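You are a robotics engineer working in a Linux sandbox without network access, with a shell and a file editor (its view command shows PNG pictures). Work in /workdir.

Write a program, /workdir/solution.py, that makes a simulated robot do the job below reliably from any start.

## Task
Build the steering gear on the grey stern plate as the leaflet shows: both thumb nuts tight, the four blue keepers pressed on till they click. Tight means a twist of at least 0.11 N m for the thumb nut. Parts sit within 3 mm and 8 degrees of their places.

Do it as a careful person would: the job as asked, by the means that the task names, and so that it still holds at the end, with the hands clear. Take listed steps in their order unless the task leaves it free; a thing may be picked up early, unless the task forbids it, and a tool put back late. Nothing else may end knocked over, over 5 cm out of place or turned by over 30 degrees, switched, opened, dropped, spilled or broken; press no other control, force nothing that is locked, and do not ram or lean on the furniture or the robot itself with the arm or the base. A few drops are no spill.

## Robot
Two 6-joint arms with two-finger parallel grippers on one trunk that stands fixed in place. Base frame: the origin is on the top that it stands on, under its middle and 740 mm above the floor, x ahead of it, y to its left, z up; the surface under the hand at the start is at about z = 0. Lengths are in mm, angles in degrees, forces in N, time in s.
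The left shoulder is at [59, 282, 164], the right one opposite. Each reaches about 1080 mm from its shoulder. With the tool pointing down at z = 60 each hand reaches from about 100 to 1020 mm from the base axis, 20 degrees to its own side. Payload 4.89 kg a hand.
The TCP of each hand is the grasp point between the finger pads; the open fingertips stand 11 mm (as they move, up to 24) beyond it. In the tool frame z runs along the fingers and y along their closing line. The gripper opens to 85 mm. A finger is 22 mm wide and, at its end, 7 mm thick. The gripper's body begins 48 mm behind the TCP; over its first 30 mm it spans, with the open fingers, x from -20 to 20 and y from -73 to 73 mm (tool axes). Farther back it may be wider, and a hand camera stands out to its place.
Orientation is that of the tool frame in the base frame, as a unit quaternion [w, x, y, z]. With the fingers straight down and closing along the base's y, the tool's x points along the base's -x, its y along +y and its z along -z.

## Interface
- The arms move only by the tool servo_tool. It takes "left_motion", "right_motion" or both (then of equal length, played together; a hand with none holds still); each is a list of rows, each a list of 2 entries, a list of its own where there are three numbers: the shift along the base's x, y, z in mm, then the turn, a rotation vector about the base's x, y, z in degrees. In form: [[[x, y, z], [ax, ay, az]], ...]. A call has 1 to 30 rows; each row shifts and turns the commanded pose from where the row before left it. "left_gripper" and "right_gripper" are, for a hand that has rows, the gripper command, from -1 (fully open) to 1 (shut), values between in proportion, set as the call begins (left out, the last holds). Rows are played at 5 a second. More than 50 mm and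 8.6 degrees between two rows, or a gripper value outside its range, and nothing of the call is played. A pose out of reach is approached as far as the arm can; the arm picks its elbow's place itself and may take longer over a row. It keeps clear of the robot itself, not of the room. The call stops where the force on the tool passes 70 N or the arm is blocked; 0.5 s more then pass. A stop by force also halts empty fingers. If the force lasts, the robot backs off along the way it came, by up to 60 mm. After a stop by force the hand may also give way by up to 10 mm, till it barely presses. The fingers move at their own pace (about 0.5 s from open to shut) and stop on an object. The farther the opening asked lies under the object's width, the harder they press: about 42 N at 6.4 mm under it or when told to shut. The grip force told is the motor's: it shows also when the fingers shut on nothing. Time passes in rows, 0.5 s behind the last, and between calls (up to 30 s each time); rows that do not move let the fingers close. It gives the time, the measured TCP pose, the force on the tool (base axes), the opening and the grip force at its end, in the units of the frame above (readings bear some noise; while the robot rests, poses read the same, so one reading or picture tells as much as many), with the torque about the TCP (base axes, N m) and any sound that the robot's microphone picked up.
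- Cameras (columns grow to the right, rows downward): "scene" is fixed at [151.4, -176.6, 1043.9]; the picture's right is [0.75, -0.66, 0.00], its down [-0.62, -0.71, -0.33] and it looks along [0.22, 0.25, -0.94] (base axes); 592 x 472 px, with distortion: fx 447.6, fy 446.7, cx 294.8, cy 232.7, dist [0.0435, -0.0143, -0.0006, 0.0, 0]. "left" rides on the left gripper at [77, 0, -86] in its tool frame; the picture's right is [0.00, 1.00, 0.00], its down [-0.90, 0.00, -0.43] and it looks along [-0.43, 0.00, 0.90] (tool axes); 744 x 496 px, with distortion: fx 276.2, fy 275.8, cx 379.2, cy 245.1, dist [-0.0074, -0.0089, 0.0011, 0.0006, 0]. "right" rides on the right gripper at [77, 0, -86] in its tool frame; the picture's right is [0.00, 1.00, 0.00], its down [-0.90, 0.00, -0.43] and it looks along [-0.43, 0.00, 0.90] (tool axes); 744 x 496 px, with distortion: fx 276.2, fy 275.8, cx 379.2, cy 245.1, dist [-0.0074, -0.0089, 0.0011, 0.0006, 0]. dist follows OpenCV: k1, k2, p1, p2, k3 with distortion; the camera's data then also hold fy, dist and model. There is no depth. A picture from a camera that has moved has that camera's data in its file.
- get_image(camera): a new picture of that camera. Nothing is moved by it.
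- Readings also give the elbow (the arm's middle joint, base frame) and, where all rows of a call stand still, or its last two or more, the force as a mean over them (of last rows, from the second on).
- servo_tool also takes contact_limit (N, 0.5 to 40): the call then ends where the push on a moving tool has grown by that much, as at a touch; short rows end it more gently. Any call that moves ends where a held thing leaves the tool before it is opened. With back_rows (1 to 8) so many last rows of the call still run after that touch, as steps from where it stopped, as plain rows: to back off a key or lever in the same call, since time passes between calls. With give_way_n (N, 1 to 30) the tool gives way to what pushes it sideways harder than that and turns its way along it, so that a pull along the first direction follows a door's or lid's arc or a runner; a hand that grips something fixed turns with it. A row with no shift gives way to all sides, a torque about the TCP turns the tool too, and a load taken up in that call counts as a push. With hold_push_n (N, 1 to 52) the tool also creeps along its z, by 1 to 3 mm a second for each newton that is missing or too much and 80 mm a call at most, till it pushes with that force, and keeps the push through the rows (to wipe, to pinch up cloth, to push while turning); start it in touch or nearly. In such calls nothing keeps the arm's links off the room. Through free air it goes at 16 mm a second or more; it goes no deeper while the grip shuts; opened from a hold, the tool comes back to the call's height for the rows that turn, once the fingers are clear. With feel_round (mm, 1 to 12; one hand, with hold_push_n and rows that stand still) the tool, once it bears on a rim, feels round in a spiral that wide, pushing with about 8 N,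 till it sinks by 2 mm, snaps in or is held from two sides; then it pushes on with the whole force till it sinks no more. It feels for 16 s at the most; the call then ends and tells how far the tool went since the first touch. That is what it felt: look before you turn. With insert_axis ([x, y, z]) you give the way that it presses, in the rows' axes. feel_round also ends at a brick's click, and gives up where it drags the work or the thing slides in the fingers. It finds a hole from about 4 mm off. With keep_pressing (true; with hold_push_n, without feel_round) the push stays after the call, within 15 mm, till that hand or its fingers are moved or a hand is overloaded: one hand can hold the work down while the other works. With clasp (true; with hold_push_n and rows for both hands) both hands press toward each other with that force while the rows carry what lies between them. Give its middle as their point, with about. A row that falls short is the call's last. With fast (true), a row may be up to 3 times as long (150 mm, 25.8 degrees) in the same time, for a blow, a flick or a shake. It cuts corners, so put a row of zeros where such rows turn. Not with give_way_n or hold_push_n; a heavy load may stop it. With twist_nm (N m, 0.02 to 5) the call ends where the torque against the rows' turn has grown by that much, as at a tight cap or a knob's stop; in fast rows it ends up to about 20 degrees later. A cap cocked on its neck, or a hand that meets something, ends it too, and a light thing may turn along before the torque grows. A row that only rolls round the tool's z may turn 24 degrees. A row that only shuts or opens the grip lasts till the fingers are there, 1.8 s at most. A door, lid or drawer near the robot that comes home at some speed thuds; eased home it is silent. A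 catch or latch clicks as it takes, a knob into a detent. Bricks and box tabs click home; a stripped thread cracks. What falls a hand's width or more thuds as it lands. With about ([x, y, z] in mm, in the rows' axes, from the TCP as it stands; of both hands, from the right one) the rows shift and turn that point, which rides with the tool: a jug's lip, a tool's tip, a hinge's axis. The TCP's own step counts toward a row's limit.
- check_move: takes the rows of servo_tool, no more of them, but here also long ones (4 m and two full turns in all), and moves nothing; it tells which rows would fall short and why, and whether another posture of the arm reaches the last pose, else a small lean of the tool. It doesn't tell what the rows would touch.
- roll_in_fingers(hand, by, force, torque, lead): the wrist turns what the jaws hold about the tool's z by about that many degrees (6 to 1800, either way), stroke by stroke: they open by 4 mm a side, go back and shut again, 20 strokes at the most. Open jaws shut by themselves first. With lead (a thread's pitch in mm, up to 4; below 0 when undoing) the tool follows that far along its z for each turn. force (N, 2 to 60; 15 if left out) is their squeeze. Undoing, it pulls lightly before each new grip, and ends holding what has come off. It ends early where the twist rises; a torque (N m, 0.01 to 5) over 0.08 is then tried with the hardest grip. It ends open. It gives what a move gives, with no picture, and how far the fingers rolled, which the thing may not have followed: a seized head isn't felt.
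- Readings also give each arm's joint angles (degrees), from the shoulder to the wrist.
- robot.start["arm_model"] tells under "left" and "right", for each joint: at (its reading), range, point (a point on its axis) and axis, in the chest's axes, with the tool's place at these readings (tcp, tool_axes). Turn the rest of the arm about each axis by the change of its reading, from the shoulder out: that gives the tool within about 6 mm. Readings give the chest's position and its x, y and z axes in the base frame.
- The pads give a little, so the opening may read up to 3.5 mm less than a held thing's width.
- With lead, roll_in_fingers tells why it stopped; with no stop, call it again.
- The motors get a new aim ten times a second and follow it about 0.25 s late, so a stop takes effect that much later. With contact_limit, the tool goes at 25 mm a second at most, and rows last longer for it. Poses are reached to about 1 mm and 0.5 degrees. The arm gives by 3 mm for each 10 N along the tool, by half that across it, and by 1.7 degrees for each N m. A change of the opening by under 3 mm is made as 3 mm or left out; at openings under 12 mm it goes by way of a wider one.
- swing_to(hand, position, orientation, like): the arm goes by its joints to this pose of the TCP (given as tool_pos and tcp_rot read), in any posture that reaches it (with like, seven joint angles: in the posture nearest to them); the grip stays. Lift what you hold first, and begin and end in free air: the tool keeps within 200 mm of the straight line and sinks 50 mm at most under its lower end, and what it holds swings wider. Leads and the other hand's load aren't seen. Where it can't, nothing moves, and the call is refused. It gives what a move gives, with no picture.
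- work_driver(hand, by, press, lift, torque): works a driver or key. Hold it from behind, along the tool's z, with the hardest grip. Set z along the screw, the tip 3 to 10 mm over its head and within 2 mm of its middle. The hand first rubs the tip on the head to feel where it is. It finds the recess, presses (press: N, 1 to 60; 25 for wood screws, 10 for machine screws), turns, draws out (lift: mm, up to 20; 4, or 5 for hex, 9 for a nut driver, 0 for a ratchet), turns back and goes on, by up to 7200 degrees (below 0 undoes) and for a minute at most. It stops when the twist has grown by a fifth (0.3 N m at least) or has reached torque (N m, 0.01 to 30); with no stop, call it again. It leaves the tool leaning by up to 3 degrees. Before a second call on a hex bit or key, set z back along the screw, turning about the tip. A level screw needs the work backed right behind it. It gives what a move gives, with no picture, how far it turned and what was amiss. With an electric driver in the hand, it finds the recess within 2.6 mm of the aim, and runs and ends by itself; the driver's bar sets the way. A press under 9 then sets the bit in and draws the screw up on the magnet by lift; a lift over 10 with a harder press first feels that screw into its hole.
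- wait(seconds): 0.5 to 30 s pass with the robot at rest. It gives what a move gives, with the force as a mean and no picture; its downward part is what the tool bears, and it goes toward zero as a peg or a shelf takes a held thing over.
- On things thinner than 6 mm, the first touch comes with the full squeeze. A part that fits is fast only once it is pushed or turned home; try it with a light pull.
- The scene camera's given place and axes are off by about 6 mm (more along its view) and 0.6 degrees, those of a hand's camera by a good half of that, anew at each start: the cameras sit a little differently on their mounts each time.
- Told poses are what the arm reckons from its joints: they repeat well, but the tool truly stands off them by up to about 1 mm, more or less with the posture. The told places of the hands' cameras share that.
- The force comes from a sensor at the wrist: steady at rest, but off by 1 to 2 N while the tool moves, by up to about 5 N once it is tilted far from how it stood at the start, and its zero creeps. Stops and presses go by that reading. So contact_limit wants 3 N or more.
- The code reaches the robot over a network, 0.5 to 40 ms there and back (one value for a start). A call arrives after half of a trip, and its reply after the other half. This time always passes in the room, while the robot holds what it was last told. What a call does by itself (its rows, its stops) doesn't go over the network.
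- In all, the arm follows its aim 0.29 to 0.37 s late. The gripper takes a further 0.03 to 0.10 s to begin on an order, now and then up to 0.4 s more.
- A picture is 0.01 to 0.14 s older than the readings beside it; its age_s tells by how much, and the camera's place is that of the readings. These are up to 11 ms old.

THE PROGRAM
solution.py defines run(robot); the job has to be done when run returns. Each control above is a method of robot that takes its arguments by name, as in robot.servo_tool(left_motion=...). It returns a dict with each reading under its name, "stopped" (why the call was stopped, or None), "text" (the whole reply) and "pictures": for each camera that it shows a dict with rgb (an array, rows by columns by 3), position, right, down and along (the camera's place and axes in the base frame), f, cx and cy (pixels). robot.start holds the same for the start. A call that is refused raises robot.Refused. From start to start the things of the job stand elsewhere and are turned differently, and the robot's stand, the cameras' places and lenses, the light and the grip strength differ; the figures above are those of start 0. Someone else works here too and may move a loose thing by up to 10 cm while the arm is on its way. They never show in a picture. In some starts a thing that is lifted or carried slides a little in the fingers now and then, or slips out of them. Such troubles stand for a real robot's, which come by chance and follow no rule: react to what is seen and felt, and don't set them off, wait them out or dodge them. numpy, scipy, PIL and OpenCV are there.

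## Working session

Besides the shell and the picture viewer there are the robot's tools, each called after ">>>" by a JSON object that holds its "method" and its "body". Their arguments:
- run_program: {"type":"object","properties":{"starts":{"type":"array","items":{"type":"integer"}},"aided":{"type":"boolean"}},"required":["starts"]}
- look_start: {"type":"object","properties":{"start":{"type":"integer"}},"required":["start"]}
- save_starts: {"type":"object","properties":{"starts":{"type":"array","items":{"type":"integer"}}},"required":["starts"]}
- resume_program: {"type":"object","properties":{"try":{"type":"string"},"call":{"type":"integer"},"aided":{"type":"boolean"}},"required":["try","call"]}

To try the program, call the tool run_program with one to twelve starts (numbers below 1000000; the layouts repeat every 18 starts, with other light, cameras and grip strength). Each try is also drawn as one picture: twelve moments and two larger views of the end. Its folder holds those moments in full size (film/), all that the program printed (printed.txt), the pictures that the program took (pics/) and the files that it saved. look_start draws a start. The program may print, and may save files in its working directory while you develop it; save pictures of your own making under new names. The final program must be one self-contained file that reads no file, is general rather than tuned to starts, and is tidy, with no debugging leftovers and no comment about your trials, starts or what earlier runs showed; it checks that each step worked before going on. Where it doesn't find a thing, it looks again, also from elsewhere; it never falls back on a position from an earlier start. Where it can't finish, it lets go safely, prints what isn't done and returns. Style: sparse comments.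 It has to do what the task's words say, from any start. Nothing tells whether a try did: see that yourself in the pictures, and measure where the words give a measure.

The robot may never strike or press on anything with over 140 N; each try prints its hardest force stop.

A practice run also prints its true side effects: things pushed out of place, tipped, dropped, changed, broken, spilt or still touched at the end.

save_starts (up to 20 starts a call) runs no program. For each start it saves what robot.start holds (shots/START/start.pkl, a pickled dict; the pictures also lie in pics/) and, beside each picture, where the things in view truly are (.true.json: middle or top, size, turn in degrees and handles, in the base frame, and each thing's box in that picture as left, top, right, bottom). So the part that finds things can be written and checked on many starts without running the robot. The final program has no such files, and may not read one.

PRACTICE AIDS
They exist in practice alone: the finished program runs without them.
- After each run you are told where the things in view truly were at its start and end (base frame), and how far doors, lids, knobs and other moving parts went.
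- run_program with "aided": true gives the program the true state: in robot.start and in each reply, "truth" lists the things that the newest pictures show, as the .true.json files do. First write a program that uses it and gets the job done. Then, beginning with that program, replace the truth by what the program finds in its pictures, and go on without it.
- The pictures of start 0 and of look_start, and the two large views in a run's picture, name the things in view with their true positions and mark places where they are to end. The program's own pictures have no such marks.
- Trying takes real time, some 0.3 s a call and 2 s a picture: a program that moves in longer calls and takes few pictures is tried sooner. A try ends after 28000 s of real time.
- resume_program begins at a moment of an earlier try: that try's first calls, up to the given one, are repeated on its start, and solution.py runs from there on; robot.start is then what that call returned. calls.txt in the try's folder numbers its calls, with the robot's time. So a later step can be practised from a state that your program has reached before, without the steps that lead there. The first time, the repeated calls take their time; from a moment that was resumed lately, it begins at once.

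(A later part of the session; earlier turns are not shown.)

>>> {"method": "run_program", "body": {"starts": [50,51,52,53,57,58,59,61,63]}}

```text
start 50: the program ran to its end; ended at 1828 s after 1280 calls; force stops 0; side effects: none; picture: runs/030_start50/film.png
truly, at the start (base frame, mm): steering servo middle [186.0, -263.0, 32.0], turned -175.0 degrees; rudder bush middle [508.0, 185.0, 14.0], turned -6.0 degrees; rudder bush middle [219.0, -6.0, 14.0], turned -81.0 degrees; red tiller middle [452.0, 248.0, 7.0], turned -177.0 degrees; green tiller middle [422.0, -60.0, 9.0], turned -90.0 degrees; servo horn middle [177.0, -145.0, 10.0], turned 71.0 degrees; tie bar middle [495.0, 77.0, 14.0], turned -90.0 degrees; drag link middle [459.0, 64.0, 14.0], turned -89.0 degrees; thumb nut middle [209.0, 227.0, 11.0], turned -167.0 degrees; thumb nut middle [540.0, -245.0, 11.0], turned 69.0 degrees; link keeper middle [133.0, 104.0, 7.0], turned 127.0 degrees; link keeper middle [398.0, 177.0, 7.0], turned 42.0 degrees; link keeper middle [503.0, -56.0, 7.0], turned -81.0 degrees; link keeper middle [354.0, -212.0, 7.0], turned -162.0 degrees; leaflet middle [658.0, 19.0, 133.0], turned -88.0 degrees; fore deck middle [535.0, 441.0, 9.0], turned -90.0 degrees
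truly, at the end (base frame, mm): steering servo middle [270.0, 110.0, 45.0], turned -90.0 degrees; rudder bush middle [370.0, 120.0, 50.0], turned -18.0 degrees; rudder bush middle [371.0, 20.0, 50.0], turned -90.0 degrees; red tiller middle [350.0, 120.0, 57.0], turned -90.0 degrees; green tiller middle [336.0, 20.0, 57.0], turned -90.0 degrees; servo horn middle [285.0, 97.0, 73.0], turned -90.0 degrees; tie bar middle [329.0, 70.0, 71.0], turned -90.0 degrees; drag link middle [300.0, 58.0, 70.0], turned 90.0 degrees; thumb nut middle [270.0, 151.0, 63.0], turned -162.0 degrees; thumb nut middle [270.0, 69.0, 63.0], turned 99.0 degrees; link keeper middle [300.0, 97.0, 80.0], turned 148.0 degrees; link keeper middle [329.0, 120.0, 80.0], turned -25.0 degrees; link keeper middle [330.0, 20.0, 80.0], turned -42.0 degrees; link keeper middle [300.0, 20.0, 79.0], turned -109.0 degrees; leaflet middle [658.0, 19.0, 133.0], turned -88.0 degrees; wheelhouse roof middle [280.0, 390.0, 12.0], turned -90.0 degrees
The steering gear is built.
calls 1280 time 1827.5 cpu 212

start 51: the program ran to its end; ended at 2196 s after 1431 calls; force stops 0; side effects: none; picture: runs/030_start51/film.png
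truly, at the start (base frame, mm): steering servo middle [156.0, -142.0, 32.0], turned -84.0 degrees; rudder bush middle [317.0, 213.0, 18.0], turned 162.0 degrees; rudder bush middle [353.0, -262.0, 14.0], turned 23.0 degrees; red tiller middle [165.0, 25.0, 9.0], turned -22.0 degrees; green tiller middle [266.0, -79.0, 13.0], turned 76.0 degrees; servo horn middle [109.0, -182.0, 10.0], turned 174.0 degrees; tie bar middle [484.0, -36.0, 3.0], turned -90.0 degrees; drag link middle [405.0, 20.0, 15.0], turned -90.0 degrees; thumb nut middle [555.0, 226.0, 11.0], turned 155.0 degrees; thumb nut middle [257.0, 131.0, 12.0], turned -173.0 degrees; link keeper middle [410.0, 285.0, 7.0], turned 94.0 degrees; link keeper middle [410.0, 120.0, 7.0], turned 166.0 degrees; link keeper middle [340.0, -403.0, 7.0], turned -142.0 degrees; link keeper middle [431.0, -245.0, 7.0], turned 12.0 degrees; leaflet middle [609.0, -36.0, 133.0], turned -91.0 degrees
truly, at the end (base frame, mm): steering servo middle [220.0, 60.0, 45.0], turned -90.0 degrees; rudder bush middle [320.0, 70.0, 50.0], turned 128.0 degrees; rudder bush middle [321.0, -31.0, 50.0], turned -180.0 degrees; red tiller middle [300.0, 70.0, 57.0], turned -90.0 degrees; green tiller middle [286.0, -30.0, 57.0], turned -91.0 degrees; servo horn middle [235.0, 47.0, 73.0], turned -90.0 degrees; tie bar middle [279.0, 20.0, 71.0], turned -89.0 degrees; drag link middle [250.0, 8.0, 70.0], turned -91.0 degrees; thumb nut middle [220.0, 19.0, 63.0], turned -25.0 degrees; thumb nut middle [220.0, 101.0, 63.0], turned 131.0 degrees; link keeper middle [250.0, -29.0, 79.0], turned 56.0 degrees; link keeper middle [279.0, 70.0, 80.0], turned 130.0 degrees; link keeper middle [251.0, 47.0, 80.0], turned -106.0 degrees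; link keeper middle [280.0, -30.0, 80.0], turned 64.0 degrees; leaflet middle [609.0, -36.0, 133.0], turned -91.0 degrees; wheelhouse roof middle [230.0, 340.0, 12.0], turned -90.0 degrees
Trouble while trying to fit the green tiller: the fingers met something on the way to the green tiller
The steering gear is built.
calls 1431 time 2196.4 cpu 294

start 52: the program ran to its end; ended at 1744 s after 1283 calls; force stops 0; side effects: none; picture: runs/030_start52/film.png
truly, at the start (base frame, mm): steering servo middle [73.0, -82.0, 32.0], turned -8.0 degrees; rudder bush middle [214.0, -35.0, 14.0], turned 6.0 degrees; rudder bush middle [330.0, -307.0, 14.0], turned -39.0 degrees; red tiller middle [445.0, -167.0, 7.0], turned 114.0 degrees; green tiller middle [511.0, -283.0, 7.0], turned -28.0 degrees; servo horn middle [475.0, -328.0, 10.0], turned -19.0 degrees; tie bar middle [496.0, -36.0, 14.0], turned -85.0 degrees; drag link middle [455.0, -30.0, 15.0], turned -90.0 degrees; thumb nut middle [153.0, 46.0, 11.0], turned 114.0 degrees; thumb nut middle [414.0, -338.0, 11.0], turned 32.0 degrees; link keeper middle [194.0, 153.0, 7.0], turned 21.0 degrees; link keeper middle [116.0, 138.0, 7.0], turned 46.0 degrees; link keeper middle [297.0, 86.0, 7.0], turned -57.0 degrees; link keeper middle [200.0, -316.0, 7.0], turned 1.0 degrees; leaflet middle [642.0, -3.0, 133.0], turned -89.0 degrees; fore deck middle [535.0, 341.0, 9.0], turned -90.0 degrees
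truly, at the end (base frame, mm): steering servo middle [270.0, 10.0, 45.0], turned -90.0 degrees; rudder bush middle [369.0, 21.0, 50.0], turned 45.0 degrees; rudder bush middle [371.0, -81.0, 50.0], turned 0.0 degrees; red tiller middle [350.0, 21.0, 57.0], turned -90.0 degrees; green tiller middle [336.0, -80.0, 57.0], turned -91.0 degrees; servo horn middle [285.0, -4.0, 73.0], turned -90.0 degrees; tie bar middle [329.0, -30.0, 71.0], turned -89.0 degrees; drag link middle [300.0, -42.0, 70.0], turned -90.0 degrees; thumb nut middle [270.0, 51.0, 63.0], turned 68.0 degrees; thumb nut middle [270.0, -31.0, 63.0], turned 93.0 degrees; link keeper middle [330.0, -80.0, 80.0], turned 61.0 degrees; link keeper middle [329.0, 21.0, 80.0], turned 77.0 degrees; link keeper middle [300.0, -80.0, 79.0], turned -110.0 degrees; link keeper middle [301.0, -4.0, 80.0], turned -25.0 degrees; leaflet middle [642.0, -3.0, 133.0], turned -89.0 degrees; aft deck middle [405.0, 345.0, 16.0], turned -90.0 degrees
Trouble while trying to press the keeper on: the keeper hasn't clicked on
The steering gear is built.
calls 1283 time 1744.5 cpu 210

start 53: the program ran to its end; ended at 1914 s after 1402 calls; force stops 0; side effects: none; picture: runs/030_start53/film.png
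truly, at the start (base frame, mm): steering servo middle [306.0, -350.0, 32.0], turned -8.0 degrees; rudder bush middle [198.0, 39.0, 14.0], turned 99.0 degrees; rudder bush middle [201.0, -15.0, 14.0], turned -94.0 degrees; red tiller middle [202.0, 242.0, 7.0], turned 66.0 degrees; green tiller middle [412.0, 110.0, 11.0], turned -180.0 degrees; servo horn middle [519.0, -306.0, 10.0], turned -119.0 degrees; tie bar middle [503.0, 40.0, 14.0], turned -87.0 degrees; drag link middle [455.0, 20.0, 15.0], turned -90.0 degrees; thumb nut middle [219.0, 87.0, 11.0], turned 129.0 degrees; thumb nut middle [170.0, 147.0, 11.0], turned 5.0 degrees; link keeper middle [621.0, 267.0, 7.0], turned -104.0 degrees; link keeper middle [443.0, 109.0, 7.0], turned -51.0 degrees; link keeper middle [444.0, -246.0, 7.0], turned 36.0 degrees; link keeper middle [495.0, -107.0, 7.0], turned 28.0 degrees; leaflet middle [645.0, 11.0, 133.0], turned -93.0 degrees; fore deck middle [535.0, 391.0, 9.0], turned -90.0 degrees
truly, at the end (base frame, mm): steering servo middle [270.0, 60.0, 45.0], turned -90.0 degrees; rudder bush middle [371.0, -30.0, 50.0], turned 135.0 degrees; rudder bush middle [370.0, 70.0, 50.0], turned -135.0 degrees; red tiller middle [351.0, 70.0, 57.0], turned -90.0 degrees; green tiller middle [336.0, -30.0, 57.0], turned -90.0 degrees; servo horn middle [285.0, 46.0, 73.0], turned -90.0 degrees; tie bar middle [330.0, 20.0, 71.0], turned -90.0 degrees; drag link middle [301.0, 8.0, 70.0], turned -90.0 degrees; thumb nut middle [270.0, 19.0, 63.0], turned 25.0 degrees; thumb nut middle [270.0, 101.0, 63.0], turned 6.0 degrees; link keeper middle [301.0, 46.0, 80.0], turned -100.0 degrees; link keeper middle [329.0, 70.0, 80.0], turned -82.0 degrees; link keeper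 middle [330.0, -30.0, 80.0], turned 96.0 degrees; link keeper middle [300.0, -30.0, 79.0], turned 75.0 degrees; leaflet middle [645.0, 11.0, 133.0], turned -93.0 degrees; wheelhouse roof middle [280.0, 340.0, 12.0], turned -90.0 degrees
The steering gear is built.
calls 1402 time 1913.8 cpu 222

start 57: the program ran to its end; ended at 1920 s after 1351 calls; force stops 0; side effects: none; picture: runs/030_start57/film.png
truly, at the start (base frame, mm): steering servo middle [512.0, -255.0, 32.0], turned 52.0 degrees; rudder bush middle [268.0, -54.0, 8.0], turned -161.0 degrees; rudder bush middle [385.0, -102.0, 18.0], turned 132.0 degrees; red tiller middle [118.0, 190.0, 7.0], turned 148.0 degrees; green tiller middle [159.0, -19.0, 7.0], turned 152.0 degrees; servo horn middle [211.0, -157.0, 10.0], turned 11.0 degrees; tie bar middle [517.0, 63.0, 14.0], turned -90.0 degrees; drag link middle [455.0, 70.0, 15.0], turned -90.0 degrees; thumb nut middle [413.0, 58.0, 12.0], turned -178.0 degrees; thumb nut middle [157.0, -122.0, 11.0], turned -111.0 degrees; link keeper middle [396.0, 166.0, 7.0], turned 30.0 degrees; link keeper middle [177.0, 119.0, 7.0], turned 24.0 degrees; link keeper middle [427.0, -235.0, 7.0], turned 37.0 degrees; link keeper middle [488.0, 244.0, 7.0], turned -156.0 degrees; leaflet middle [656.0, 29.0, 133.0], turned -94.0 degrees
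truly, at the end (base frame, mm): steering servo middle [270.0, 110.0, 45.0], turned -90.0 degrees; rudder bush middle [371.0, 20.0, 50.0], turned -135.0 degrees; rudder bush middle [370.0, 120.0, 50.0], turned 157.0 degrees; red tiller middle [350.0, 120.0, 57.0], turned -91.0 degrees; green tiller middle [336.0, 20.0, 57.0], turned -90.0 degrees; servo horn middle [285.0, 96.0, 73.0], turned -90.0 degrees; tie bar middle [330.0, 70.0, 71.0], turned -90.0 degrees; drag link middle [301.0, 58.0, 70.0], turned -90.0 degrees; thumb nut middle [270.0, 151.0, 63.0], turned 116.0 degrees; thumb nut middle [270.0, 69.0, 63.0], turned -100.0 degrees; link keeper middle [301.0, 96.0, 80.0], turned -36.0 degrees; link keeper middle [300.0, 20.0, 79.0], turned 19.0 degrees; link keeper middle [330.0, 20.0, 80.0], turned 86.0 degrees; link keeper middle [329.0, 120.0, 80.0], turned 173.0 degrees; leaflet middle [656.0, 29.0, 133.0], turned -94.0 degrees; wheelhouse roof middle [280.0, 390.0, 12.0], turned -90.0 degrees
Trouble while trying to fit the bush: the right arm didn't arrive: stopped in row 5 (right hand): the held thing left the tool; the commanded pose is now the measured one
The steering gear is built.
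calls 1351 time 1920.3 cpu 219

start 58: the program ran to its end; ended at 2126 s after 1537 calls; force stops 0; side effects: none; picture: runs/030_start58/film.png
truly, at the start (base frame, mm): steering servo middle [449.0, -257.0, 32.0], turned -95.0 degrees; rudder bush middle [403.0, 122.0, 14.0], turned 5.0 degrees; rudder bush middle [293.0, -198.0, 18.0], turned -60.0 degrees; red tiller middle [84.0, 214.0, 7.0], turned 102.0 degrees; servo horn middle [126.0, 21.0, 10.0], turned -179.0 degrees; tie bar middle [447.0, -24.0, 14.0], turned -99.0 degrees; drag link middle [405.0, -30.0, 15.0], turned -90.0 degrees; thumb nut middle [200.0, 86.0, 11.0], turned 157.0 degrees; thumb nut middle [420.0, -154.0, 11.0], turned -106.0 degrees; link keeper middle [358.0, 241.0, 7.0], turned 119.0 degrees; link keeper middle [402.0, 221.0, 7.0], turned -147.0 degrees; link keeper middle [354.0, -314.0, 7.0], turned -118.0 degrees; link keeper middle [72.0, -169.0, 7.0], turned -170.0 degrees; leaflet middle [591.0, -106.0, 133.0], turned -89.0 degrees; fore deck middle [485.0, 341.0, 9.0], turned -90.0 degrees
truly, at the end (base frame, mm): steering servo middle [220.0, 10.0, 45.0], turned -90.0 degrees; rudder bush middle [320.0, 20.0, 50.0], turned -45.0 degrees; rudder bush middle [321.0, -80.0, 50.0], turned -45.0 degrees; red tiller middle [300.0, 20.0, 57.0], turned -89.0 degrees; green tiller middle [286.0, -80.0, 57.0], turned -90.0 degrees; servo horn middle [235.0, -4.0, 73.0], turned -90.0 degrees; tie bar middle [279.0, -30.0, 71.0], turned -90.0 degrees; drag link middle [250.0, -41.0, 70.0], turned -90.0 degrees; thumb nut middle [220.0, 51.0, 63.0], turned 97.0 degrees; thumb nut middle [220.0, -31.0, 63.0], turned -86.0 degrees; link keeper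 middle [250.0, -80.0, 79.0], turned 65.0 degrees; link keeper middle [279.0, 19.0, 80.0], turned 172.0 degrees; link keeper middle [280.0, -80.0, 80.0], turned -80.0 degrees; link keeper middle [251.0, -4.0, 80.0], turned 174.0 degrees; leaflet middle [591.0, -106.0, 133.0], turned -89.0 degrees; wheelhouse roof middle [230.0, 290.0, 12.0], turned -90.0 degrees
Trouble while trying to fit the keeper: the parts don't sit as they did
The steering gear is built.
calls 1537 time 2125.6 cpu 214

start 59: the program ran to its end; ended at 2264 s after 1596 calls; force stops 0; side effects: none; picture: runs/030_start59/film.png
truly, at the start (base frame, mm): steering servo middle [504.0, -130.0, 32.0], turned 121.0 degrees; rudder bush middle [123.0, 193.0, 14.0], turned -156.0 degrees; rudder bush middle [456.0, -39.0, 14.0], turned -62.0 degrees; red tiller middle [266.0, -44.0, 15.0], turned 60.0 degrees; green tiller middle [393.0, -238.0, 7.0], turned -32.0 degrees; servo horn middle [147.0, 52.0, 10.0], turned 38.0 degrees; tie bar middle [498.0, 0.0, 10.0], turned -85.0 degrees; drag link middle [455.0, 70.0, 15.0], turned -90.0 degrees; thumb nut middle [413.0, 18.0, 12.0], turned 142.0 degrees; thumb nut middle [347.0, -45.0, 11.0], turned -55.0 degrees; link keeper middle [218.0, 169.0, 7.0], turned -1.0 degrees; link keeper middle [139.0, 136.0, 7.0], turned 52.0 degrees; link keeper middle [483.0, -332.0, 7.0], turned -22.0 degrees; link keeper middle [206.0, 104.0, 7.0], turned -53.0 degrees; leaflet middle [662.0, -39.0, 133.0], turned -88.0 degrees
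truly, at the end (base frame, mm): steering servo middle [270.0, 110.0, 45.0], turned -90.0 degrees; rudder bush middle [370.0, 21.0, 50.0], turned -135.0 degrees; rudder bush middle [370.0, 120.0, 50.0], turned -66.0 degrees; red tiller middle [350.0, 120.0, 57.0], turned -90.0 degrees; green tiller middle [336.0, 21.0, 57.0], turned -90.0 degrees; servo horn middle [285.0, 97.0, 73.0], turned -90.0 degrees; tie bar middle [329.0, 70.0, 71.0], turned -90.0 degrees; drag link middle [300.0, 58.0, 70.0], turned -90.0 degrees; thumb nut middle [270.0, 151.0, 63.0], turned 97.0 degrees; thumb nut middle [270.0, 69.0, 63.0], turned -70.0 degrees; link keeper middle [301.0, 96.0, 80.0], turned 15.0 degrees; link keeper middle [329.0, 21.0, 80.0], turned 69.0 degrees; link keeper middle [329.0, 120.0, 80.0], turned 2.0 degrees; link keeper middle [299.0, 20.0, 79.0], turned -44.0 degrees; wheelhouse roof middle [280.0, 390.0, 12.0], turned -90.0 degrees; leaflet middle [662.0, -39.0, 133.0], turned -88.0 degrees
Trouble while trying to fit the keeper: the keeper doesn't go in
The steering gear is built.
calls 1596 time 2264.4 cpu 263

start 61: the program ran to its end; ended at 2394 s after 1677 calls; force stops 0; side effects: none; picture: runs/030_start61/film.png
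truly, at the start (base frame, mm): steering servo middle [235.0, -338.0, 32.0], turned 21.0 degrees; rudder bush middle [217.0, 90.0, 14.0], turned -137.0 degrees; rudder bush middle [517.0, -215.0, 14.0], turned 171.0 degrees; red tiller middle [515.0, 240.0, 7.0], turned -60.0 degrees; green tiller middle [359.0, -75.0, 13.0], turned 31.0 degrees; servo horn middle [436.0, -221.0, 10.0], turned -129.0 degrees; tie bar middle [538.0, 74.0, 3.0], turned -86.0 degrees; drag link middle [460.0, 71.0, 15.0], turned -93.0 degrees; thumb nut middle [149.0, -14.0, 11.0], turned -108.0 degrees; thumb nut middle [248.0, -181.0, 10.0], turned 0.0 degrees; link keeper middle [608.0, 280.0, 7.0], turned 82.0 degrees; link keeper middle [498.0, -1.0, 7.0], turned -21.0 degrees; link keeper middle [203.0, -174.0, 7.0], turned -27.0 degrees; link keeper middle [495.0, -107.0, 7.0], turned -85.0 degrees; leaflet middle [664.0, -29.0, 133.0], turned -91.0 degrees; fore deck middle [535.0, 441.0, 9.0], turned -90.0 degrees
truly, at the end (base frame, mm): steering servo middle [270.0, 110.0, 45.0], turned -91.0 degrees; rudder bush middle [370.0, 20.0, 50.0], turned -135.0 degrees; rudder bush middle [370.0, 120.0, 50.0], turned -146.0 degrees; red tiller middle [350.0, 120.0, 57.0], turned -91.0 degrees; green tiller middle [335.0, 21.0, 56.0], turned -92.0 degrees; servo horn middle [284.0, 96.0, 73.0], turned -89.0 degrees; tie bar middle [329.0, 71.0, 70.0], turned -90.0 degrees; drag link middle [299.0, 59.0, 70.0], turned -91.0 degrees; thumb nut middle [270.0, 69.0, 63.0], turned 130.0 degrees; thumb nut middle [270.0, 151.0, 63.0], turned 38.0 degrees; link keeper middle [329.0, 120.0, 80.0], turned 45.0 degrees; link keeper middle [298.0, 22.0, 77.0], turned 14.0 degrees;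 link keeper middle [300.0, 96.0, 81.0], turned -63.0 degrees; link keeper middle [328.0, 21.0, 79.0], turned -39.0 degrees; leaflet middle [664.0, -29.0, 133.0], turned -91.0 degrees; wheelhouse roof middle [280.0, 390.0, 12.0], turned -90.0 degrees
Trouble while trying to fit the nut: the nut isn't where it was
Trouble while trying to fit the nut: the left arm was stopped: stopped in row 9 (left hand): the arm was blocked (forearm on something outside); the commanded pose is now the measured one
The steering gear is built.
calls 1677 time 2394.1 cpu 254

start 63: the program ran to its end; ended at 2278 s after 1580 calls; force stops 0; side effects: none; picture: runs/030_start63/film.png
truly, at the start (base frame, mm): steering servo middle [103.0, -106.0, 32.0], turned 79.0 degrees; rudder bush middle [262.0, 293.0, 18.0], turned -80.0 degrees; rudder bush middle [511.0, -166.0, 14.0], turned 138.0 degrees; red tiller middle [216.0, -26.0, 7.0], turned -62.0 degrees; green tiller middle [251.0, -102.0, 11.0], turned 25.0 degrees; servo horn middle [525.0, -287.0, 10.0], turned -130.0 degrees; tie bar middle [514.0, 75.0, 14.0], turned -87.0 degrees; drag link middle [455.0, 70.0, 15.0], turned -90.0 degrees; thumb nut middle [561.0, 282.0, 11.0], turned -48.0 degrees; thumb nut middle [357.0, -39.0, 12.0], turned 129.0 degrees; link keeper middle [205.0, 245.0, 7.0], turned -64.0 degrees; link keeper middle [415.0, 139.0, 7.0], turned -22.0 degrees; link keeper middle [440.0, -23.0, 7.0], turned -15.0 degrees; link keeper middle [423.0, 92.0, 7.0], turned -97.0 degrees; leaflet middle [647.0, 28.0, 133.0], turned -91.0 degrees; fore deck middle [535.0, 441.0, 9.0], turned -90.0 degrees
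truly, at the end (base frame, mm): steering servo middle [270.0, 110.0, 45.0], turned -90.0 degrees; rudder bush middle [370.0, 19.0, 50.0], turned -45.0 degrees; rudder bush middle [370.0, 120.0, 50.0], turned -135.0 degrees; red tiller middle [351.0, 119.0, 57.0], turned -90.0 degrees; green tiller middle [336.0, 20.0, 57.0], turned -91.0 degrees; servo horn middle [285.0, 96.0, 73.0], turned -89.0 degrees; tie bar middle [330.0, 70.0, 71.0], turned -90.0 degrees; drag link middle [300.0, 59.0, 70.0], turned -90.0 degrees; thumb nut middle [270.0, 69.0, 63.0], turned 116.0 degrees; thumb nut middle [270.0, 151.0, 63.0], turned 141.0 degrees; link keeper middle [300.0, 21.0, 79.0], turned -54.0 degrees; link keeper middle [301.0, 97.0, 80.0], turned -55.0 degrees; link keeper middle [329.0, 20.0, 80.0], turned 26.0 degrees; link keeper middle [330.0, 119.0, 80.0], turned -143.0 degrees; leaflet middle [647.0, 28.0, 133.0], turned -91.0 degrees; wheelhouse roof middle [280.0, 390.0, 12.0], turned -90.0 degrees
Trouble while trying to fit the red tiller: the fingers met something on the way to the red tiller
Trouble while trying to fit the keeper: the keeper isn't where it was
The steering gear is built.
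calls 1580 time 2277.5 cpu 260
```

```bash
cd /workdir && cat around.sh; W=260 ./around.sh 030_start61 "forearm" 25 12 | cut -c1-280; grep -n "PRINT\|STEP" runs/030_start61/log.txt | cut -c1-160
```

```text
#!/bin/bash
# around.sh run pattern before after [nth]
n=$(grep -n "$2" runs/$1/log.txt | sed -n "${5:-1}p" | cut -d: -f1); sed -n "$((n-$3)),$((n+$4))p" runs/$1/log.txt | sed -E "s/ (left|right) joints allow a turn about the tool's z of: \[[^]]*\]//g; s/  */ /g; s/own \[array.*//; s/ T\[[^]]*\]//; s/ serv / /; s/array//g; s/stopped in row/@/" | cut -c1-${W:-200}
#230 287s r wait look_from<look_round p[-243.93 -107.58 173.49] F[ 0.2 -0.3 0.7] g30.8/0.1 
#233 290s r glide<follow p[-243.9 -62.28 173.79] F[-0.5 0. 0.8] g30.8/0.1 
#234 291s r wait look_from<look_round p[-243.8 -62.18 173.79] F[-0.3 -0.2 0.9] g30.8/0.1 
#237 297s l glide<follow p[ 37.22 82.37 340.36] F[-0.2 0.5 -0.5] g38.4/0.0 
#239 304s r glide<follow p[-197.39 -73.3 171.67] F[-0.6 0.7 -0.3] g30.8/0.1 
#240 305s r glide<follow p[-190.48 -73.79 173.86] F[-0.8 0. 0. ] g30.8/0.1 
#241 306s r wait look_from<look_round p[-190.58 -73.79 173.96] F[-1.1 0. 0.4] g30.8/0.0 
FIND 4 {'nut': 1} [('nut', 0.87, ([-296., -125., 11.]), 0)]
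PICK nut at [-120.95 -241.03 9.81] left lean 39/50 score 0.04 tip [-2.17 0. 12.57] to [ -29.65 -308.61 2.3 ] cpu 87
#243 312s l grip<take p[ 38.12 82.78 340.46] F[-0.3 0.3 0.2] g31.5/0.1 
#245 316s r glide<follow p[ 217.34 -356.37 742.92] F[-0.4 0.4 -0.5] g30.8/0.1 
#247 320s l glide<follow p[-119.34 -325.45 95.81] F[-1.1 0.6 -0.2] g31.5/0.0 
#248 321s l glide<take p[-119.14 -325.35 96.01] F[-0.9 0.8 0. ] g31.5/0.0 
#249 322s l wait take<pick p[-119.24 -325.35 96.01] F[-0.8 0.6 -0.2] g31.5/0.1 
CONFIRM gree 0.85/397 d1.0 keep 0.78/90 d0.8 *nut 0.84/174 d0.5
#251 324s l glide<take p[-120.69 -289.76 50.79] F[-0.8 0.3 0.2] g31.5/0.1 
#252 325s l wait take<pick p[-120.79 -289.86 50.59] F[-0.9 0. 0.1] g31.5/0.0 
CONFIRM gree 0.85/376 d0.5 keep 0.74/89 d1.2 *nut 0.80/168 d0.8
#254 326s l glide<take p[-119.9 -286.34 45.39] F[-1. -0.3 -0.5] g31.5/0.1 
#255 328s l feel<take p[-120.86 -271.51 27.83] F[-0.9 -0.6 0. ] g31.5/0.0 
#256 330s l feel<take p[-120.37 -268.8 24.93] F[-0.9 -0.2 0. ] g31.5/0.1 
#257 331s l grip<take p[-120.47 -269.1 25.23] F[-0.8 0.4 2.2] g20.3/27.4 
#258 332s l glide<pick p[-120.76 -268.91 30.83] F[-1. 0.2 -0.9] g20.3/28.3 
#259 333s l glide<pick p[-120.6 -269.08 60.53] F[-1. 0.2 -1.7] g20.3/27.9 
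#261 339s l glide<follow p[ -37.67 -294.33 55.11] F[ 1.2 0.4 -1.4] g20.3/28.3 
#262 341s l feel<lay_down p[ -37.1 -294.7 40.41] F[ 0.5 0. -1.5] g20.3/28.2 the left forearm leant on something, up to 18 N
#263 343s l feel<lay_down p[ -34.09 -296.4 42. ] F[ 0.7 0. -1.7] g20.3/27.7 @ 9 (left hand): the arm was blocked (forearm on something outside) the left forearm leant on something, up to 83 N hardest press of base, trunk or arm so far: 81 N stops so far: 1
PRINT Trouble while trying to fit the nut: the left arm was stopped: @ 9 (left hand): the arm was blocked (forearm on something outside); the commanded pose is now the measured one
#264 344s l wait withdraw<recover p[ -34.19 -296.5 42. ] F[ 0.5 0. -1.6] g20.3/28.0 the left forearm leant on something, up to 6 N hardest press of base, trunk or arm so far: 81 N stops so far: 1
#265 347s l withdraw<recover p[ -34.55 -296.75 111.4 ] F[ 0.9 0.5 -2.4] g20.3/27.4 the left forearm leant on something, up to 5 N hardest press of base, trunk or arm so far: 81 N stops so far: 1
#266 348s r wait withdraw<recover p[ 217.34 -356.37 742.92] F[-0.8 0.9 0.1] g30.8/0.0 hardest press of base, trunk or arm so far: 81 N stops so far: 1
#267 349s r withdraw<recover p[ 217.34 -356.37 742.92] F[-0.6 0.8 0.3] g30.8/0.1 hardest press of base, trunk or arm so far: 81 N stops so far: 1
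#269 356s l glide<follow p[-132.88 -323.34 79.24] F[ 0.4 -0.1 1.1] g20.3/28.1 hardest press of base, trunk or arm so far: 81 N stops so far: 1
#270 357s l glide<follow p[-132.62 -323.68 55.14] F[ 0.2 -0.3 0.5] g20.3/27.9 hardest press of base, trunk or arm so far: 81 N stops so far: 1
#271 359s l feel<lay_down p[-133.06 -323.45 37.84] F[ 0.3 -0.4 1.2] g20.3/27.7 hardest press of base, trunk or arm so far: 81 N stops so far: 1
#272 362s l feel<lay_down p[-132.89 -323.52 25.44] F[ 0.6 -0.6 2. ] g20.3/27.9 @ 14 (left hand): TOUCH hardest press of base, trunk or arm so far: 81 N stops so far: 1
#273 363s l lay_down<set_aside p[-132.89 -323.52 25.54] F[ 0.6 -0.8 1.9] g20.3/27.7 hardest press of base, trunk or arm so far: 81 N stops so far: 1
#274 364s l grip<release p[-132.89 -323.52 25.44] F[ 0.3 -0.5 1.4] g30.4/0.2 hardest press of base, trunk or arm so far: 81 N stops so far: 1
59:STEP fit the servo call 136 t 122.0 cpu 71
106:STEP fit the nut call 188 t 226.8 cpu 77
117:PRINT Trouble while trying to fit the nut: the nut isn't where it was
123:STEP fit the nut call 204 t 251.7 cpu 80
135:STEP fit the nut call 223 t 276.9 cpu 82
166:PRINT Trouble while trying to fit the nut: the left arm was stopped: stopped in row 9 (left hand): the arm was blocked (forearm on something outside); the c
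179:STEP fit the nut call 276 t 366.5 cpu 88
268:STEP tighten the nut call 389 t 539.8 cpu 103
332:STEP fit the nut call 455 t 681.7 cpu 105
404:STEP tighten the nut call 541 t 798.3 cpu 113
438:STEP fit the bush call 577 t 893.2 cpu 115
477:STEP fit the bush call 621 t 953.7 cpu 122
520:STEP fit the red tiller call 670 t 1018.2 cpu 126
559:STEP fit the green tiller call 713 t 1074.6 cpu 134
598:STEP fit the horn call 756 t 1147.0 cpu 141
638:STEP fit the tie bar call 803 t 1208.3 cpu 146
682:STEP fit the drag link call 852 t 1275.0 cpu 152
726:STEP fit the keeper call 902 t 1345.7 cpu 157
772:STEP fit the keeper call 955 t 1416.1 cpu 166
810:STEP fit the keeper call 998 t 1471.2 cpu 170
848:STEP fit the keeper call 1041 t 1520.3 cpu 174
894:STEP press the keeper on call 1094 t 1589.8 cpu 178
933:STEP press the keeper on call 1137 t 1643.5 cpu 181
970:STEP press the keeper on call 1178 t 1692.1 cpu 184
1007:STEP press the keeper on call 1219 t 1740.2 cpu 187
1043:STEP centre the linkage call 1258 t 1787.3 cpu 191
1363:STEP None call 1673 t 2386.6 cpu 254
1368:PRINT The steering gear is built.
```

```bash
cd /workdir && cat src/e_arm.py src/f_cell.py
```

```text
# ---------------------------------------------------------------- arms

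UPPER_ARM, FOREARM, WRIST_OFFSET, WRIST_LINK, TOOL_LENGTH = 425.0, 392.2, 133.3, 99.7, 242.0
CAMERA = Pose((77, 0, -86), np.array([[0, 1, 0], [-0.903, 0, -0.43], [-0.43, 0, 0.903]]).T)
STILL = [[0, 0, 0], [0, 0, 0]]
STIFFNESS = np.array([6.7, 6.7, 3.4])


def upright(yaw):
    return rot(Z, yaw) @ DOWN


def stepped(pose, row):
    return pose.turned(spin(np.radians(row[1]))).shifted(row[0])


class Arm:
    """One arm: its kinematics, its commanded and measured pose, and its plain moves."""

    def __init__(self, robot, side):
        self.robot, self.side = robot, side
        model = robot.start["arm_model"][side]
        self.base = np.add(model["point"][0], robot.start["chest position"])
        self.limits = np.delete(np.array(model["range"], float), 2, 0) + (4, -4)
        self.limits[4] = (18, 162)
        self.mirror = np.diag([1.0, 1.0 if side == "left" else -1.0, 1.0])
        self.mount = Mount()
        self.held = self.grasp = self.taken = None
        self.width, self.pinch, self.booked, self.clicked = 0.0, 0.0, [], False
        self.read(robot.start)
        self.aim = self.at
        self.opening = self.gap

    def read(self, reply):
        side = self.side
        w, x, y, z = reply[side + "_tcp_rot"]
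        self.at = Pose(reply[side + "_tool_pos"] + self.mount.bias, Rotation.from_quat([x, y, z, w]).as_matrix())
        self.force = np.array(reply[side + "_force"], float)
        self.gap = float(reply[side + "_finger_gap"])
        self.clicked |= bool(re.search("heard.*(snap|click)", reply["text"]))
        if self.held:
            self.held.pose = self.at @ self.grasp
        return reply

    def joints(self, pose, strict=True):
        """Joint angles for a tool pose with the elbow up, or None; if strict, well inside their limits."""
        R = self.mirror @ pose.R @ self.mirror
        wrist = self.mirror @ (pose.p - self.base) - TOOL_LENGTH * R[:, 2]
        out = np.hypot(*wrist[:2])
        if out < WRIST_OFFSET + (40 if strict else 20):
            return None
        q1 = -heading(wrist) - np.degrees(np.arcsin(WRIST_OFFSET / out))
        back = rot(Z, q1)
        wrist, R = back @ wrist, back @ R
        q5 = 90 + np.degrees(np.arcsin(np.clip(R[1, 2], -1, 1)))
        pitch = np.arctan2(-R[0, 2], -R[2, 2])
        x, z = wrist[0] - WRIST_LINK * np.cos(pitch), wrist[2] + WRIST_LINK * np.sin(pitch)
        bend = (x * x + z * z - UPPER_ARM ** 2 - FOREARM ** 2) / (2 * UPPER_ARM * FOREARM)
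        if abs(bend) > (0.95 if strict else 0.99):
            return None
        q3 = np.arccos(bend)
        q2 = np.arctan2(x, z) - np.arctan2(FOREARM * np.sin(q3), UPPER_ARM + FOREARM * bend)
        q6 = heading((rot(X, 90 - q5) @ spin(-Y * pitch) @ R @ DOWN)[:, 0])
        q = np.array([wrap(q1), *np.degrees([q2, q3, q2 + q3 - pitch]), q5, q6])
        slack = -2.0 if strict else 3.5
        return q if ((q > self.limits[:, 0] - slack) & (q < self.limits[:, 1] + slack)).all() else None

    def forward(self, q):
        """The tool pose at joint angles, and balls (x, y, z, radius) that cover the arm's links."""
        a, b, pitch = np.radians([q[1], q[1] + q[2], q[1] + q[2] - q[3]])
        elbow = UPPER_ARM * np.array([np.sin(a), 0, np.cos(a)])
        first = elbow + FOREARM * np.array([np.sin(b), 0, np.cos(b)])
        second = first - Y * WRIST_OFFSET
        link = np.array([np.cos(pitch), 0, -np.sin(pitch)])
        third = second + WRIST_LINK * link
        R = spin(Y * pitch) @ rot(X, q[4] - 90) @ rot(Z, q[5]) @ DOWN
        tool = R[:, 2]
        rods = ((-Z * 120, Z * 20, 64, 3), (-Y * 60, -Y * 150, 62, 2), (-Y * 138, elbow - Y * 138, 50, 8),
                (elbow - Y * 150, elbow, 62, 3), (elbow, first, 44, 8), (first + Y * 25, second, 44, 4),
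                (second - 25 * link, third, 44, 3), (third - 25 * tool, third + 130 * tool, 42, 5))
        turn = self.mirror @ rot(Z, -q[0])
        balls = np.vstack([np.c_[np.linspace(start, end, count) @ turn.T + self.base, np.full(count, radius)]
                           for start, end, radius, count in rods])
        return Pose(turn @ (third + TOOL_LENGTH * tool) + self.base, turn @ R @ self.mirror), balls

    def rows(self, poses, step=45.0, turn=8.3):
        """Rows through the poses, in tenths of a millimetre and of a degree."""
        rows, last = [], self.aim
        for pose in poses:
            distance, swing = last.gap_to(pose)
            for left in range(int(max(1, np.ceil(distance / step - 0.1), np.ceil(swing / turn - 0.01))), 0, -1):
                row = np.round([(pose.p - last.p) / left, np.degrees(rotvec(pose.R @ last.R.T)) / left], 1)
                last = stepped(last, row)
                rows.append(row.tolist())
        return rows

    def allowed(self, poses):
        """Whether the robot itself would let the tool pass through these poses."""
        poses = [poses[i] for i in np.unique(np.linspace(0, len(poses) - 1, 26).round().astype(int))]
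        try:
            reply = self.robot.check_move(**{self.side + "_motion": self.rows(poses, 2000, 160)})
        except self.robot.Refused:
            return False
        return "fall short" not in reply["text"]

    def play(self, rows, gap=None, **options):
        """Plays rows, keeping track of the commanded pose; tells why they were stopped, if they were."""
        if gap is not None:
            self.opening = gap
            options[self.side + "_gripper"] = float(np.clip(1 - gap / 42.6, -1, 1))
        for i in range(0, len(rows), 30):
            part = rows[i:i + 30]
            stopped = self.read(self.robot.servo_tool(**{self.side + "_motion": part}, **options))["stopped"]
            if stopped:
                line = np.sum([row[0] for row in part], axis=0)
                rest = self.at.p - self.aim.p
                if "row's line" in stopped and line.any() and np.linalg.norm(np.cross(rest, unit(line))) < 2:
                    turning = np.any([row[1] for row in part]) and self.aim.gap_to(self.at)[1] > 0.5
                    self.aim = Pose(self.aim.p + unit(line) * (rest @ unit(line)), self.at.R if turning else self.aim.R)
                else:
                    self.aim = self.at
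                return stopped
            self.aim = functools.reduce(stepped, part, self.aim)
        return None

    def move(self, *poses, step=45.0, turn=8.3, gap=None, **options):
        return self.play(self.rows(poses, step, turn), gap, **options)

    def glide(self, *poses, **options):
        """A move through free air that has to arrive."""
        stopped = self.move(*poses, **options)
        off, askew = self.aim.gap_to(self.at)
        if not stopped and (off > 1.5 or askew > 1):
            self.rest()
            off, askew = self.aim.gap_to(self.at)
        if stopped or off > 3 or askew > 2:
            self.aim = self.at
            raise Trouble(f"the {self.side} arm didn't arrive: {stopped}")
        blend = spin(0.25 * rotvec(self.at.R @ self.aim.R.T))
        self.aim = self.aim.turned(blend).shifted(0.25 * (self.at.p - self.aim.p))

    def follow(self, route):
        """Glides along a route; where it meets something, it goes back a little the way it came."""
        route = [self.aim, *route]
        try:
            self.glide(*route[1:], step=28 if self.held else 45)
        except Trouble as trouble:
            if "left the tool" not in str(trouble):
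                reached = np.argmin([sum(pose.gap_to(self.at)) for pose in route])
                self.move(*(route[:reached][::-1][:3] or route[:1]), step=15, turn=3)
            raise

    def rest(self, seconds=0.5):
        return self.read(self.robot.wait(seconds=seconds))

    def grip(self, gap):
        self.play([STILL], gap)

    def holds(self):
        return max(1.0, self.width - 5) < self.gap < self.width + 2.5

    def zigzag(self):
        """Shifts that come down on a place from side to side, which keeps the joints from sticking short of it."""
        across = unit(np.cross(Z, self.aim.p - self.base))
        return [side * across + up * Z for side, up in ((2, 6), (-1.5, 4.5), (1, 3), (-0.6, 1.5), (0, 0))]

    def steer(self, poses):
        """Goes through the poses, and once more if the last was missed."""
        self.glide(*poses, step=8, turn=3)
        error = (poses[-1].p - self.at.p) * (1, 1, 0)
        if np.linalg.norm(error) > 0.25:
            self.glide(*[pose.shifted(0.6 * error) for pose in poses], step=8, turn=3)

    def roll(self, degrees, pace, gap, shift=(0, 0, 0), **options):
        """Sets the fingers, then turns the upright tool clockwise; tells whether a twist stopped it, and how far it got."""
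        first, start = np.clip(degrees, -min(pace, 8), min(pace, 8)), self.aim
        count = int(np.ceil(abs(degrees - first) / pace))
        rows = [STILL, [np.round(shift, 1).tolist(), [0, 0, round(-first, 1)]]]
        rows += [[[0, 0, 0], [0, 0, round((first - degrees) / count, 1)]] for _ in range(count)]
        stopped = self.play(rows, gap, **options) or ""
        if stopped and not re.search("torque grew|left the tool", stopped):
            raise Trouble(f"the {self.side} arm was stopped: {stopped}")
        return "torque grew" in stopped, degrees / 2 + wrap(heading(start.R[:, 0]) - heading(self.at.R[:, 0]) - degrees / 2)

    def feel(self, shift, step, limit):
        """Moves straight on till the push has grown by limit; tells whether it has."""
        stopped = self.move(self.aim.shifted(shift), step=step, contact_limit=limit)
        if stopped and "as much as was asked" not in stopped:
            raise Trouble(f"the {self.side} arm was stopped: {stopped}")
        return bool(stopped)

    def bear(self, zero, push):
        """Shifts the aim so that the tool, which touches something, pushes with about this force."""
        R = self.aim.R
        self.move(self.aim.shifted(R @ ((push + self.force - zero) @ R / STIFFNESS)), step=2)

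    def bodies(self):
        return gripper_at(self.at, self.gap)

    def balls(self, q, gap=None):
        """Balls that cover the arm's links, its hand and what that holds."""
        pose, links = self.forward(q)
        h = (self.opening if gap is None else gap) / 2
        tip = tip_reach(2 * h)
        hand = [(0, side * y, z, r) for side in (1, -1)
                for y, z, r in ((h + 4, tip - 7, 15), (h + 9, tip - 29, 17), (h + 15, tip - 55, 25), (42, -80, 32))]
        hand += [(0, 0, -66, 29), (80, 0, -105, 29), (50, 0, -113, 23), (-43, 0, -101, 30)]
        if self.held:
            hand += [(*self.grasp(ball[:3]), ball[3]) for ball in self.held.shape.balls]
        hand = np.array(hand)
        return np.vstack([links, np.c_[pose(hand[:, :3]), hand[:, 3]]])


# ---------------------------------------------------------------- moving about

OPEN = 85.2
LINK_BALLS = 36
CARRYING_FLOOR = 42.0


def block(x0, x1, y0, y1, top, frame=Pose()):
    return Body(Shape([(x0, x1, y0, y1, 0, top)], step=100), frame, "zone")


def viewpoint(target, azimuth, slant, distance, roll=0.0, squint=14.0):
    """The tool pose whose camera sees a target from a compass direction, slant off the vertical."""
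    frame = rot(Z, azimuth - 180) @ rot(Y, -slant)
    R = frame @ rot(Z, roll) @ rot(Y, squint) @ DOWN
    return Pose(np.asarray(target) + distance * frame[:, 2] - R @ CAMERA.p, R)


def backed(pose, distance):
    return pose.shifted(-distance * pose.R[:, 2])


def prod(point, azimuth, lean):
    """The leaning tool pose whose shut fingertips touch a point with their lower edge."""
    R = rot(Z, azimuth) @ rot(Y, lean) @ upright(180)
    return Pose(point - R @ (11, 0, tip_reach(0)), R)


class Cell:
    """Both arms, what stands round them, and moves that keep clear of it."""

    def __init__(self, robot):
        self.arms = [Arm(robot, side) for side in SIDES]
        self.fixtures, self.parts = [Body(TRUNK, Pose(), "trunk")], []
        mast = Body(Shape([], [(0, 0, 35, -100, 1000)], step=20), Pose((0, 0, 110), rot(Y, -18.5)), "zone")
        self.zones = [mast, block(-400, 260, -300, 300, 300, Pose((0, 0, 850)))]
        self.floor, self.caution = 285.0, 0.0
        self.random = np.random.default_rng(0)

    def other(self, arm):
        return self.arms[arm is self.arms[0]]

    def things(self, *but):
        """All that is known to stand on the table."""
        held = [arm.held for arm in self.arms]
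        return [body for body in self.fixtures + self.parts if body not in but and body not in held]

    def now(self, arm):
        q = arm.joints(arm.aim, strict=False)
        if q is None:
            raise Trouble(f"the {arm.side} arm stands at the end of its reach")
        return q

    def room(self, arm, joints, gap=None, hand=True, alone=False, low=False):
        """The arm's least clearance at each set of joint angles.

        Without hand, the fingers may be near things; if alone, the other arm is left out; if low, the floor is.
        """
        balls = np.array([arm.balls(q, gap) for q in joints])
        own = np.linalg.norm(balls[:, :13, None, :3] - balls[:, None, LINK_BALLS - 5:, :3], axis=3)
        own = (own - balls[:, :13, None, 3] - balls[:, None, LINK_BALLS - 5:, 3]).min((1, 2))
        balls = balls[:, 3:]
        centres, radii = balls[..., :3].reshape(-1, 3), balls[..., 3]
        room = balls[..., 2].copy()
        room[:, LINK_BALLS - 3:] -= 0 if low else CARRYING_FLOOR if arm.held else self.floor
        for body in self.things():
            room = np.minimum(room, body.distance(centres, 110).reshape(room.shape))
        if not hand:
            room[:, LINK_BALLS - 3:] = np.inf
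        for body in self.zones:
            room = np.minimum(room, body.distance(centres, 110).reshape(room.shape))
        other = self.other(arm)
        theirs = np.vstack([other.balls(q) for q in [self.now(other)] + other.booked])[:3 if alone else None]
        room = np.minimum(room, (cdist(centres, theirs[:, :3]) - theirs[:, 3]).min(1).reshape(room.shape))
        return np.minimum((room - radii).min(1), own)

    def clear(self, arm, pose, margin=8.0, **options):
        q = arm.joints(pose)
        return q is not None and self.room(arm, [q], **options)[0] > margin

    def ascent(self, arm, pose, level, least=-np.inf):
        """Poses that rise from a pose to a level, never with less room than least: straight up, or else drifting aside."""
        height = max(level - pose.p[2], 0)
        rises = np.linspace(0, height, int(np.ceil(height / 25)) + 1)
        drifts = [(begin, rot(Z, yaw) @ X) for begin in (50, 20) if begin < height for yaw in range(0, 360, 45)]
        for begin, drift in [(height, X)] + drifts:
            poses = [pose.shifted(Z * rise + 1.3 * drift * max(0, rise - begin)) for rise in rises]
            joints = [arm.joints(pose, strict=False) for pose in poses]
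            if all(q is not None for q in joints):
                room = self.room(arm, joints, hand=False)
                aside = [q for q, rise in zip(joints, rises) if rise > begin]
                if room.min() > np.clip(room[0] - 1, least, 6) and (not aside or self.room(arm, aside, low=True).min() > 9):
                    return poses
        return None

    def routes(self, arm, goal):
        """Ways to a pose, shortest first: up, across by the joints, down."""
        def across(*stops):
            joints = np.vstack([np.linspace(a, b, 2 + int(np.abs((b - a) / (3, 3, 3, 5, 6, 8)).max()))[1:]
                                for a, b in zip(stops, stops[1:])])
            if min(self.room(arm, joints[::4]).min(), self.room(arm, stops).min()) > 9 < self.room(arm, joints).min():
                return [arm.forward(q)[0] for q in joints]

        ends = []
        for level in (0, 70, 90, 115, 145, 180, 230, 320, 400):
            up = self.ascent(arm, arm.aim, level)
            down = up and self.ascent(arm, goal, level, least=0)
            if down and (len(up) + len(down) > 2 or not level):
                ends.append((up[1:], arm.joints(up[-1], strict=False), arm.joints(down[-1], strict=False), down[-2::-1]))
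                middle = across(*ends[-1][1:3])
                if middle:
                    yield up[1:] + middle + down[-2::-1]
        ends = [end for end in ends if self.room(arm, end[1:3]).min() > 9]
        for attempt in range(150 if ends else 0):
            up, a, b, down = ends[self.random.integers(len(ends))]
            vias = [a + (b - a) * share + self.random.normal((0, -12, -12, -10, 0, 0), (25, 20, 20, 25, 15, 20))
                    for share in np.sort(self.random.random(1 + attempt % 2))]
            middle = across(a, *np.clip(vias, *arm.limits.T), b)
            if middle:
                yield up + middle + down

    def travel(self, arm, goal, shoo=True):
        """Takes the tool to a pose; the other arm makes way if it has to."""
        if max(arm.aim.gap_to(goal)) < 0.01:
            return
        for route in itertools.islice(self.routes(arm, goal), 6):
            if arm.allowed(route):
                return arm.follow(thinned(arm.aim, route))
        if not shoo:
            raise Trouble(f"the {arm.side} arm finds no way")
        self.make_way(arm, [goal])
        self.travel(arm, goal, shoo=False)

    def make_way(self, arm, poses, wanted=60.0):
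        """Parks the other arm well away from where this one is and from these poses of it."""
        other, wanted = self.other(arm), wanted + self.caution
        joints = [q for q in (arm.joints(pose, strict=False) for pose in poses) if q is not None]
        joints += [q + (self.now(arm) - q) * share for q in joints[:1] for share in (0.25, 0.5, 0.75, 1)]
        swept = np.vstack([arm.balls(q)[3:] for q in joints])

        def apart(q):
            balls = other.balls(q)[3:]
            return (cdist(balls[:, :3], swept[:, :3]) - balls[:, 3:] - swept[:, 3]).min()

        here = self.now(other)
        places = [np.array([q1, q2, q3, q2 + q3 + lift, 90, here[5] * 0.5]) for q1 in range(-160, 101, 20)
                  for q2, q3, lift in ((-10, 100, 0), (-35, 115, 30), (-10, 70, 60), (-40, 80, 70))]
        places = [q for q, room in zip(places, self.room(other, places, alone=True)) if room > 30]
        merit = [min(apart(q), wanted) - 0.05 * np.abs(q - here)[:4].sum() for q in places]
        for i in np.argsort(merit)[::-1][:8]:
            if merit[i] <= min(apart(here), wanted):
                return
            try:
                return self.travel(other, other.forward(places[i])[0], shoo=False)
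            except Trouble:
                continue

    def look(self, arm):
        """A picture from the arm's camera, taken at rest."""
        other = self.other(arm)
        other.read(arm.rest())
        picture = arm.robot.get_image(camera=arm.side)["pictures"][arm.side]
        balls = np.vstack([arm.forward(self.now(arm))[1][:LINK_BALLS - 12], other.forward(self.now(other))[1]])
        return View(picture, arm.mount, arm.bodies()[:2] + other.bodies(), balls)

    def look_from(self, choices, shoo=True):
        """A list with a picture from the first of these (arm, pose) that can be reached, if any can."""
        tries = 0
        for arm, pose in choices:
            if tries < 4 and self.clear(arm, pose, 10, alone=shoo):
                tries += 1
                try:
                    self.travel(arm, pose, shoo)
                except Trouble:
                    continue
                return [self.look(arm)]
        return []


def thinned(start, route):
    """The route with only as many poses as the rows need."""
    kept, skipped = [start], []
    for pose, after in zip(route, route[1:]):
        skipped.append(pose.p)
        distance, turn = kept[-1].gap_to(after)
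        line = unit(after.p - kept[-1].p + 1e-9)
        if distance > 47 or turn > 8.2 or np.linalg.norm(np.cross(skipped - kept[-1].p, line), axis=1).max() > 1:
            kept.append(pose)
            skipped = []
    return kept[1:] + route[-1:]
```

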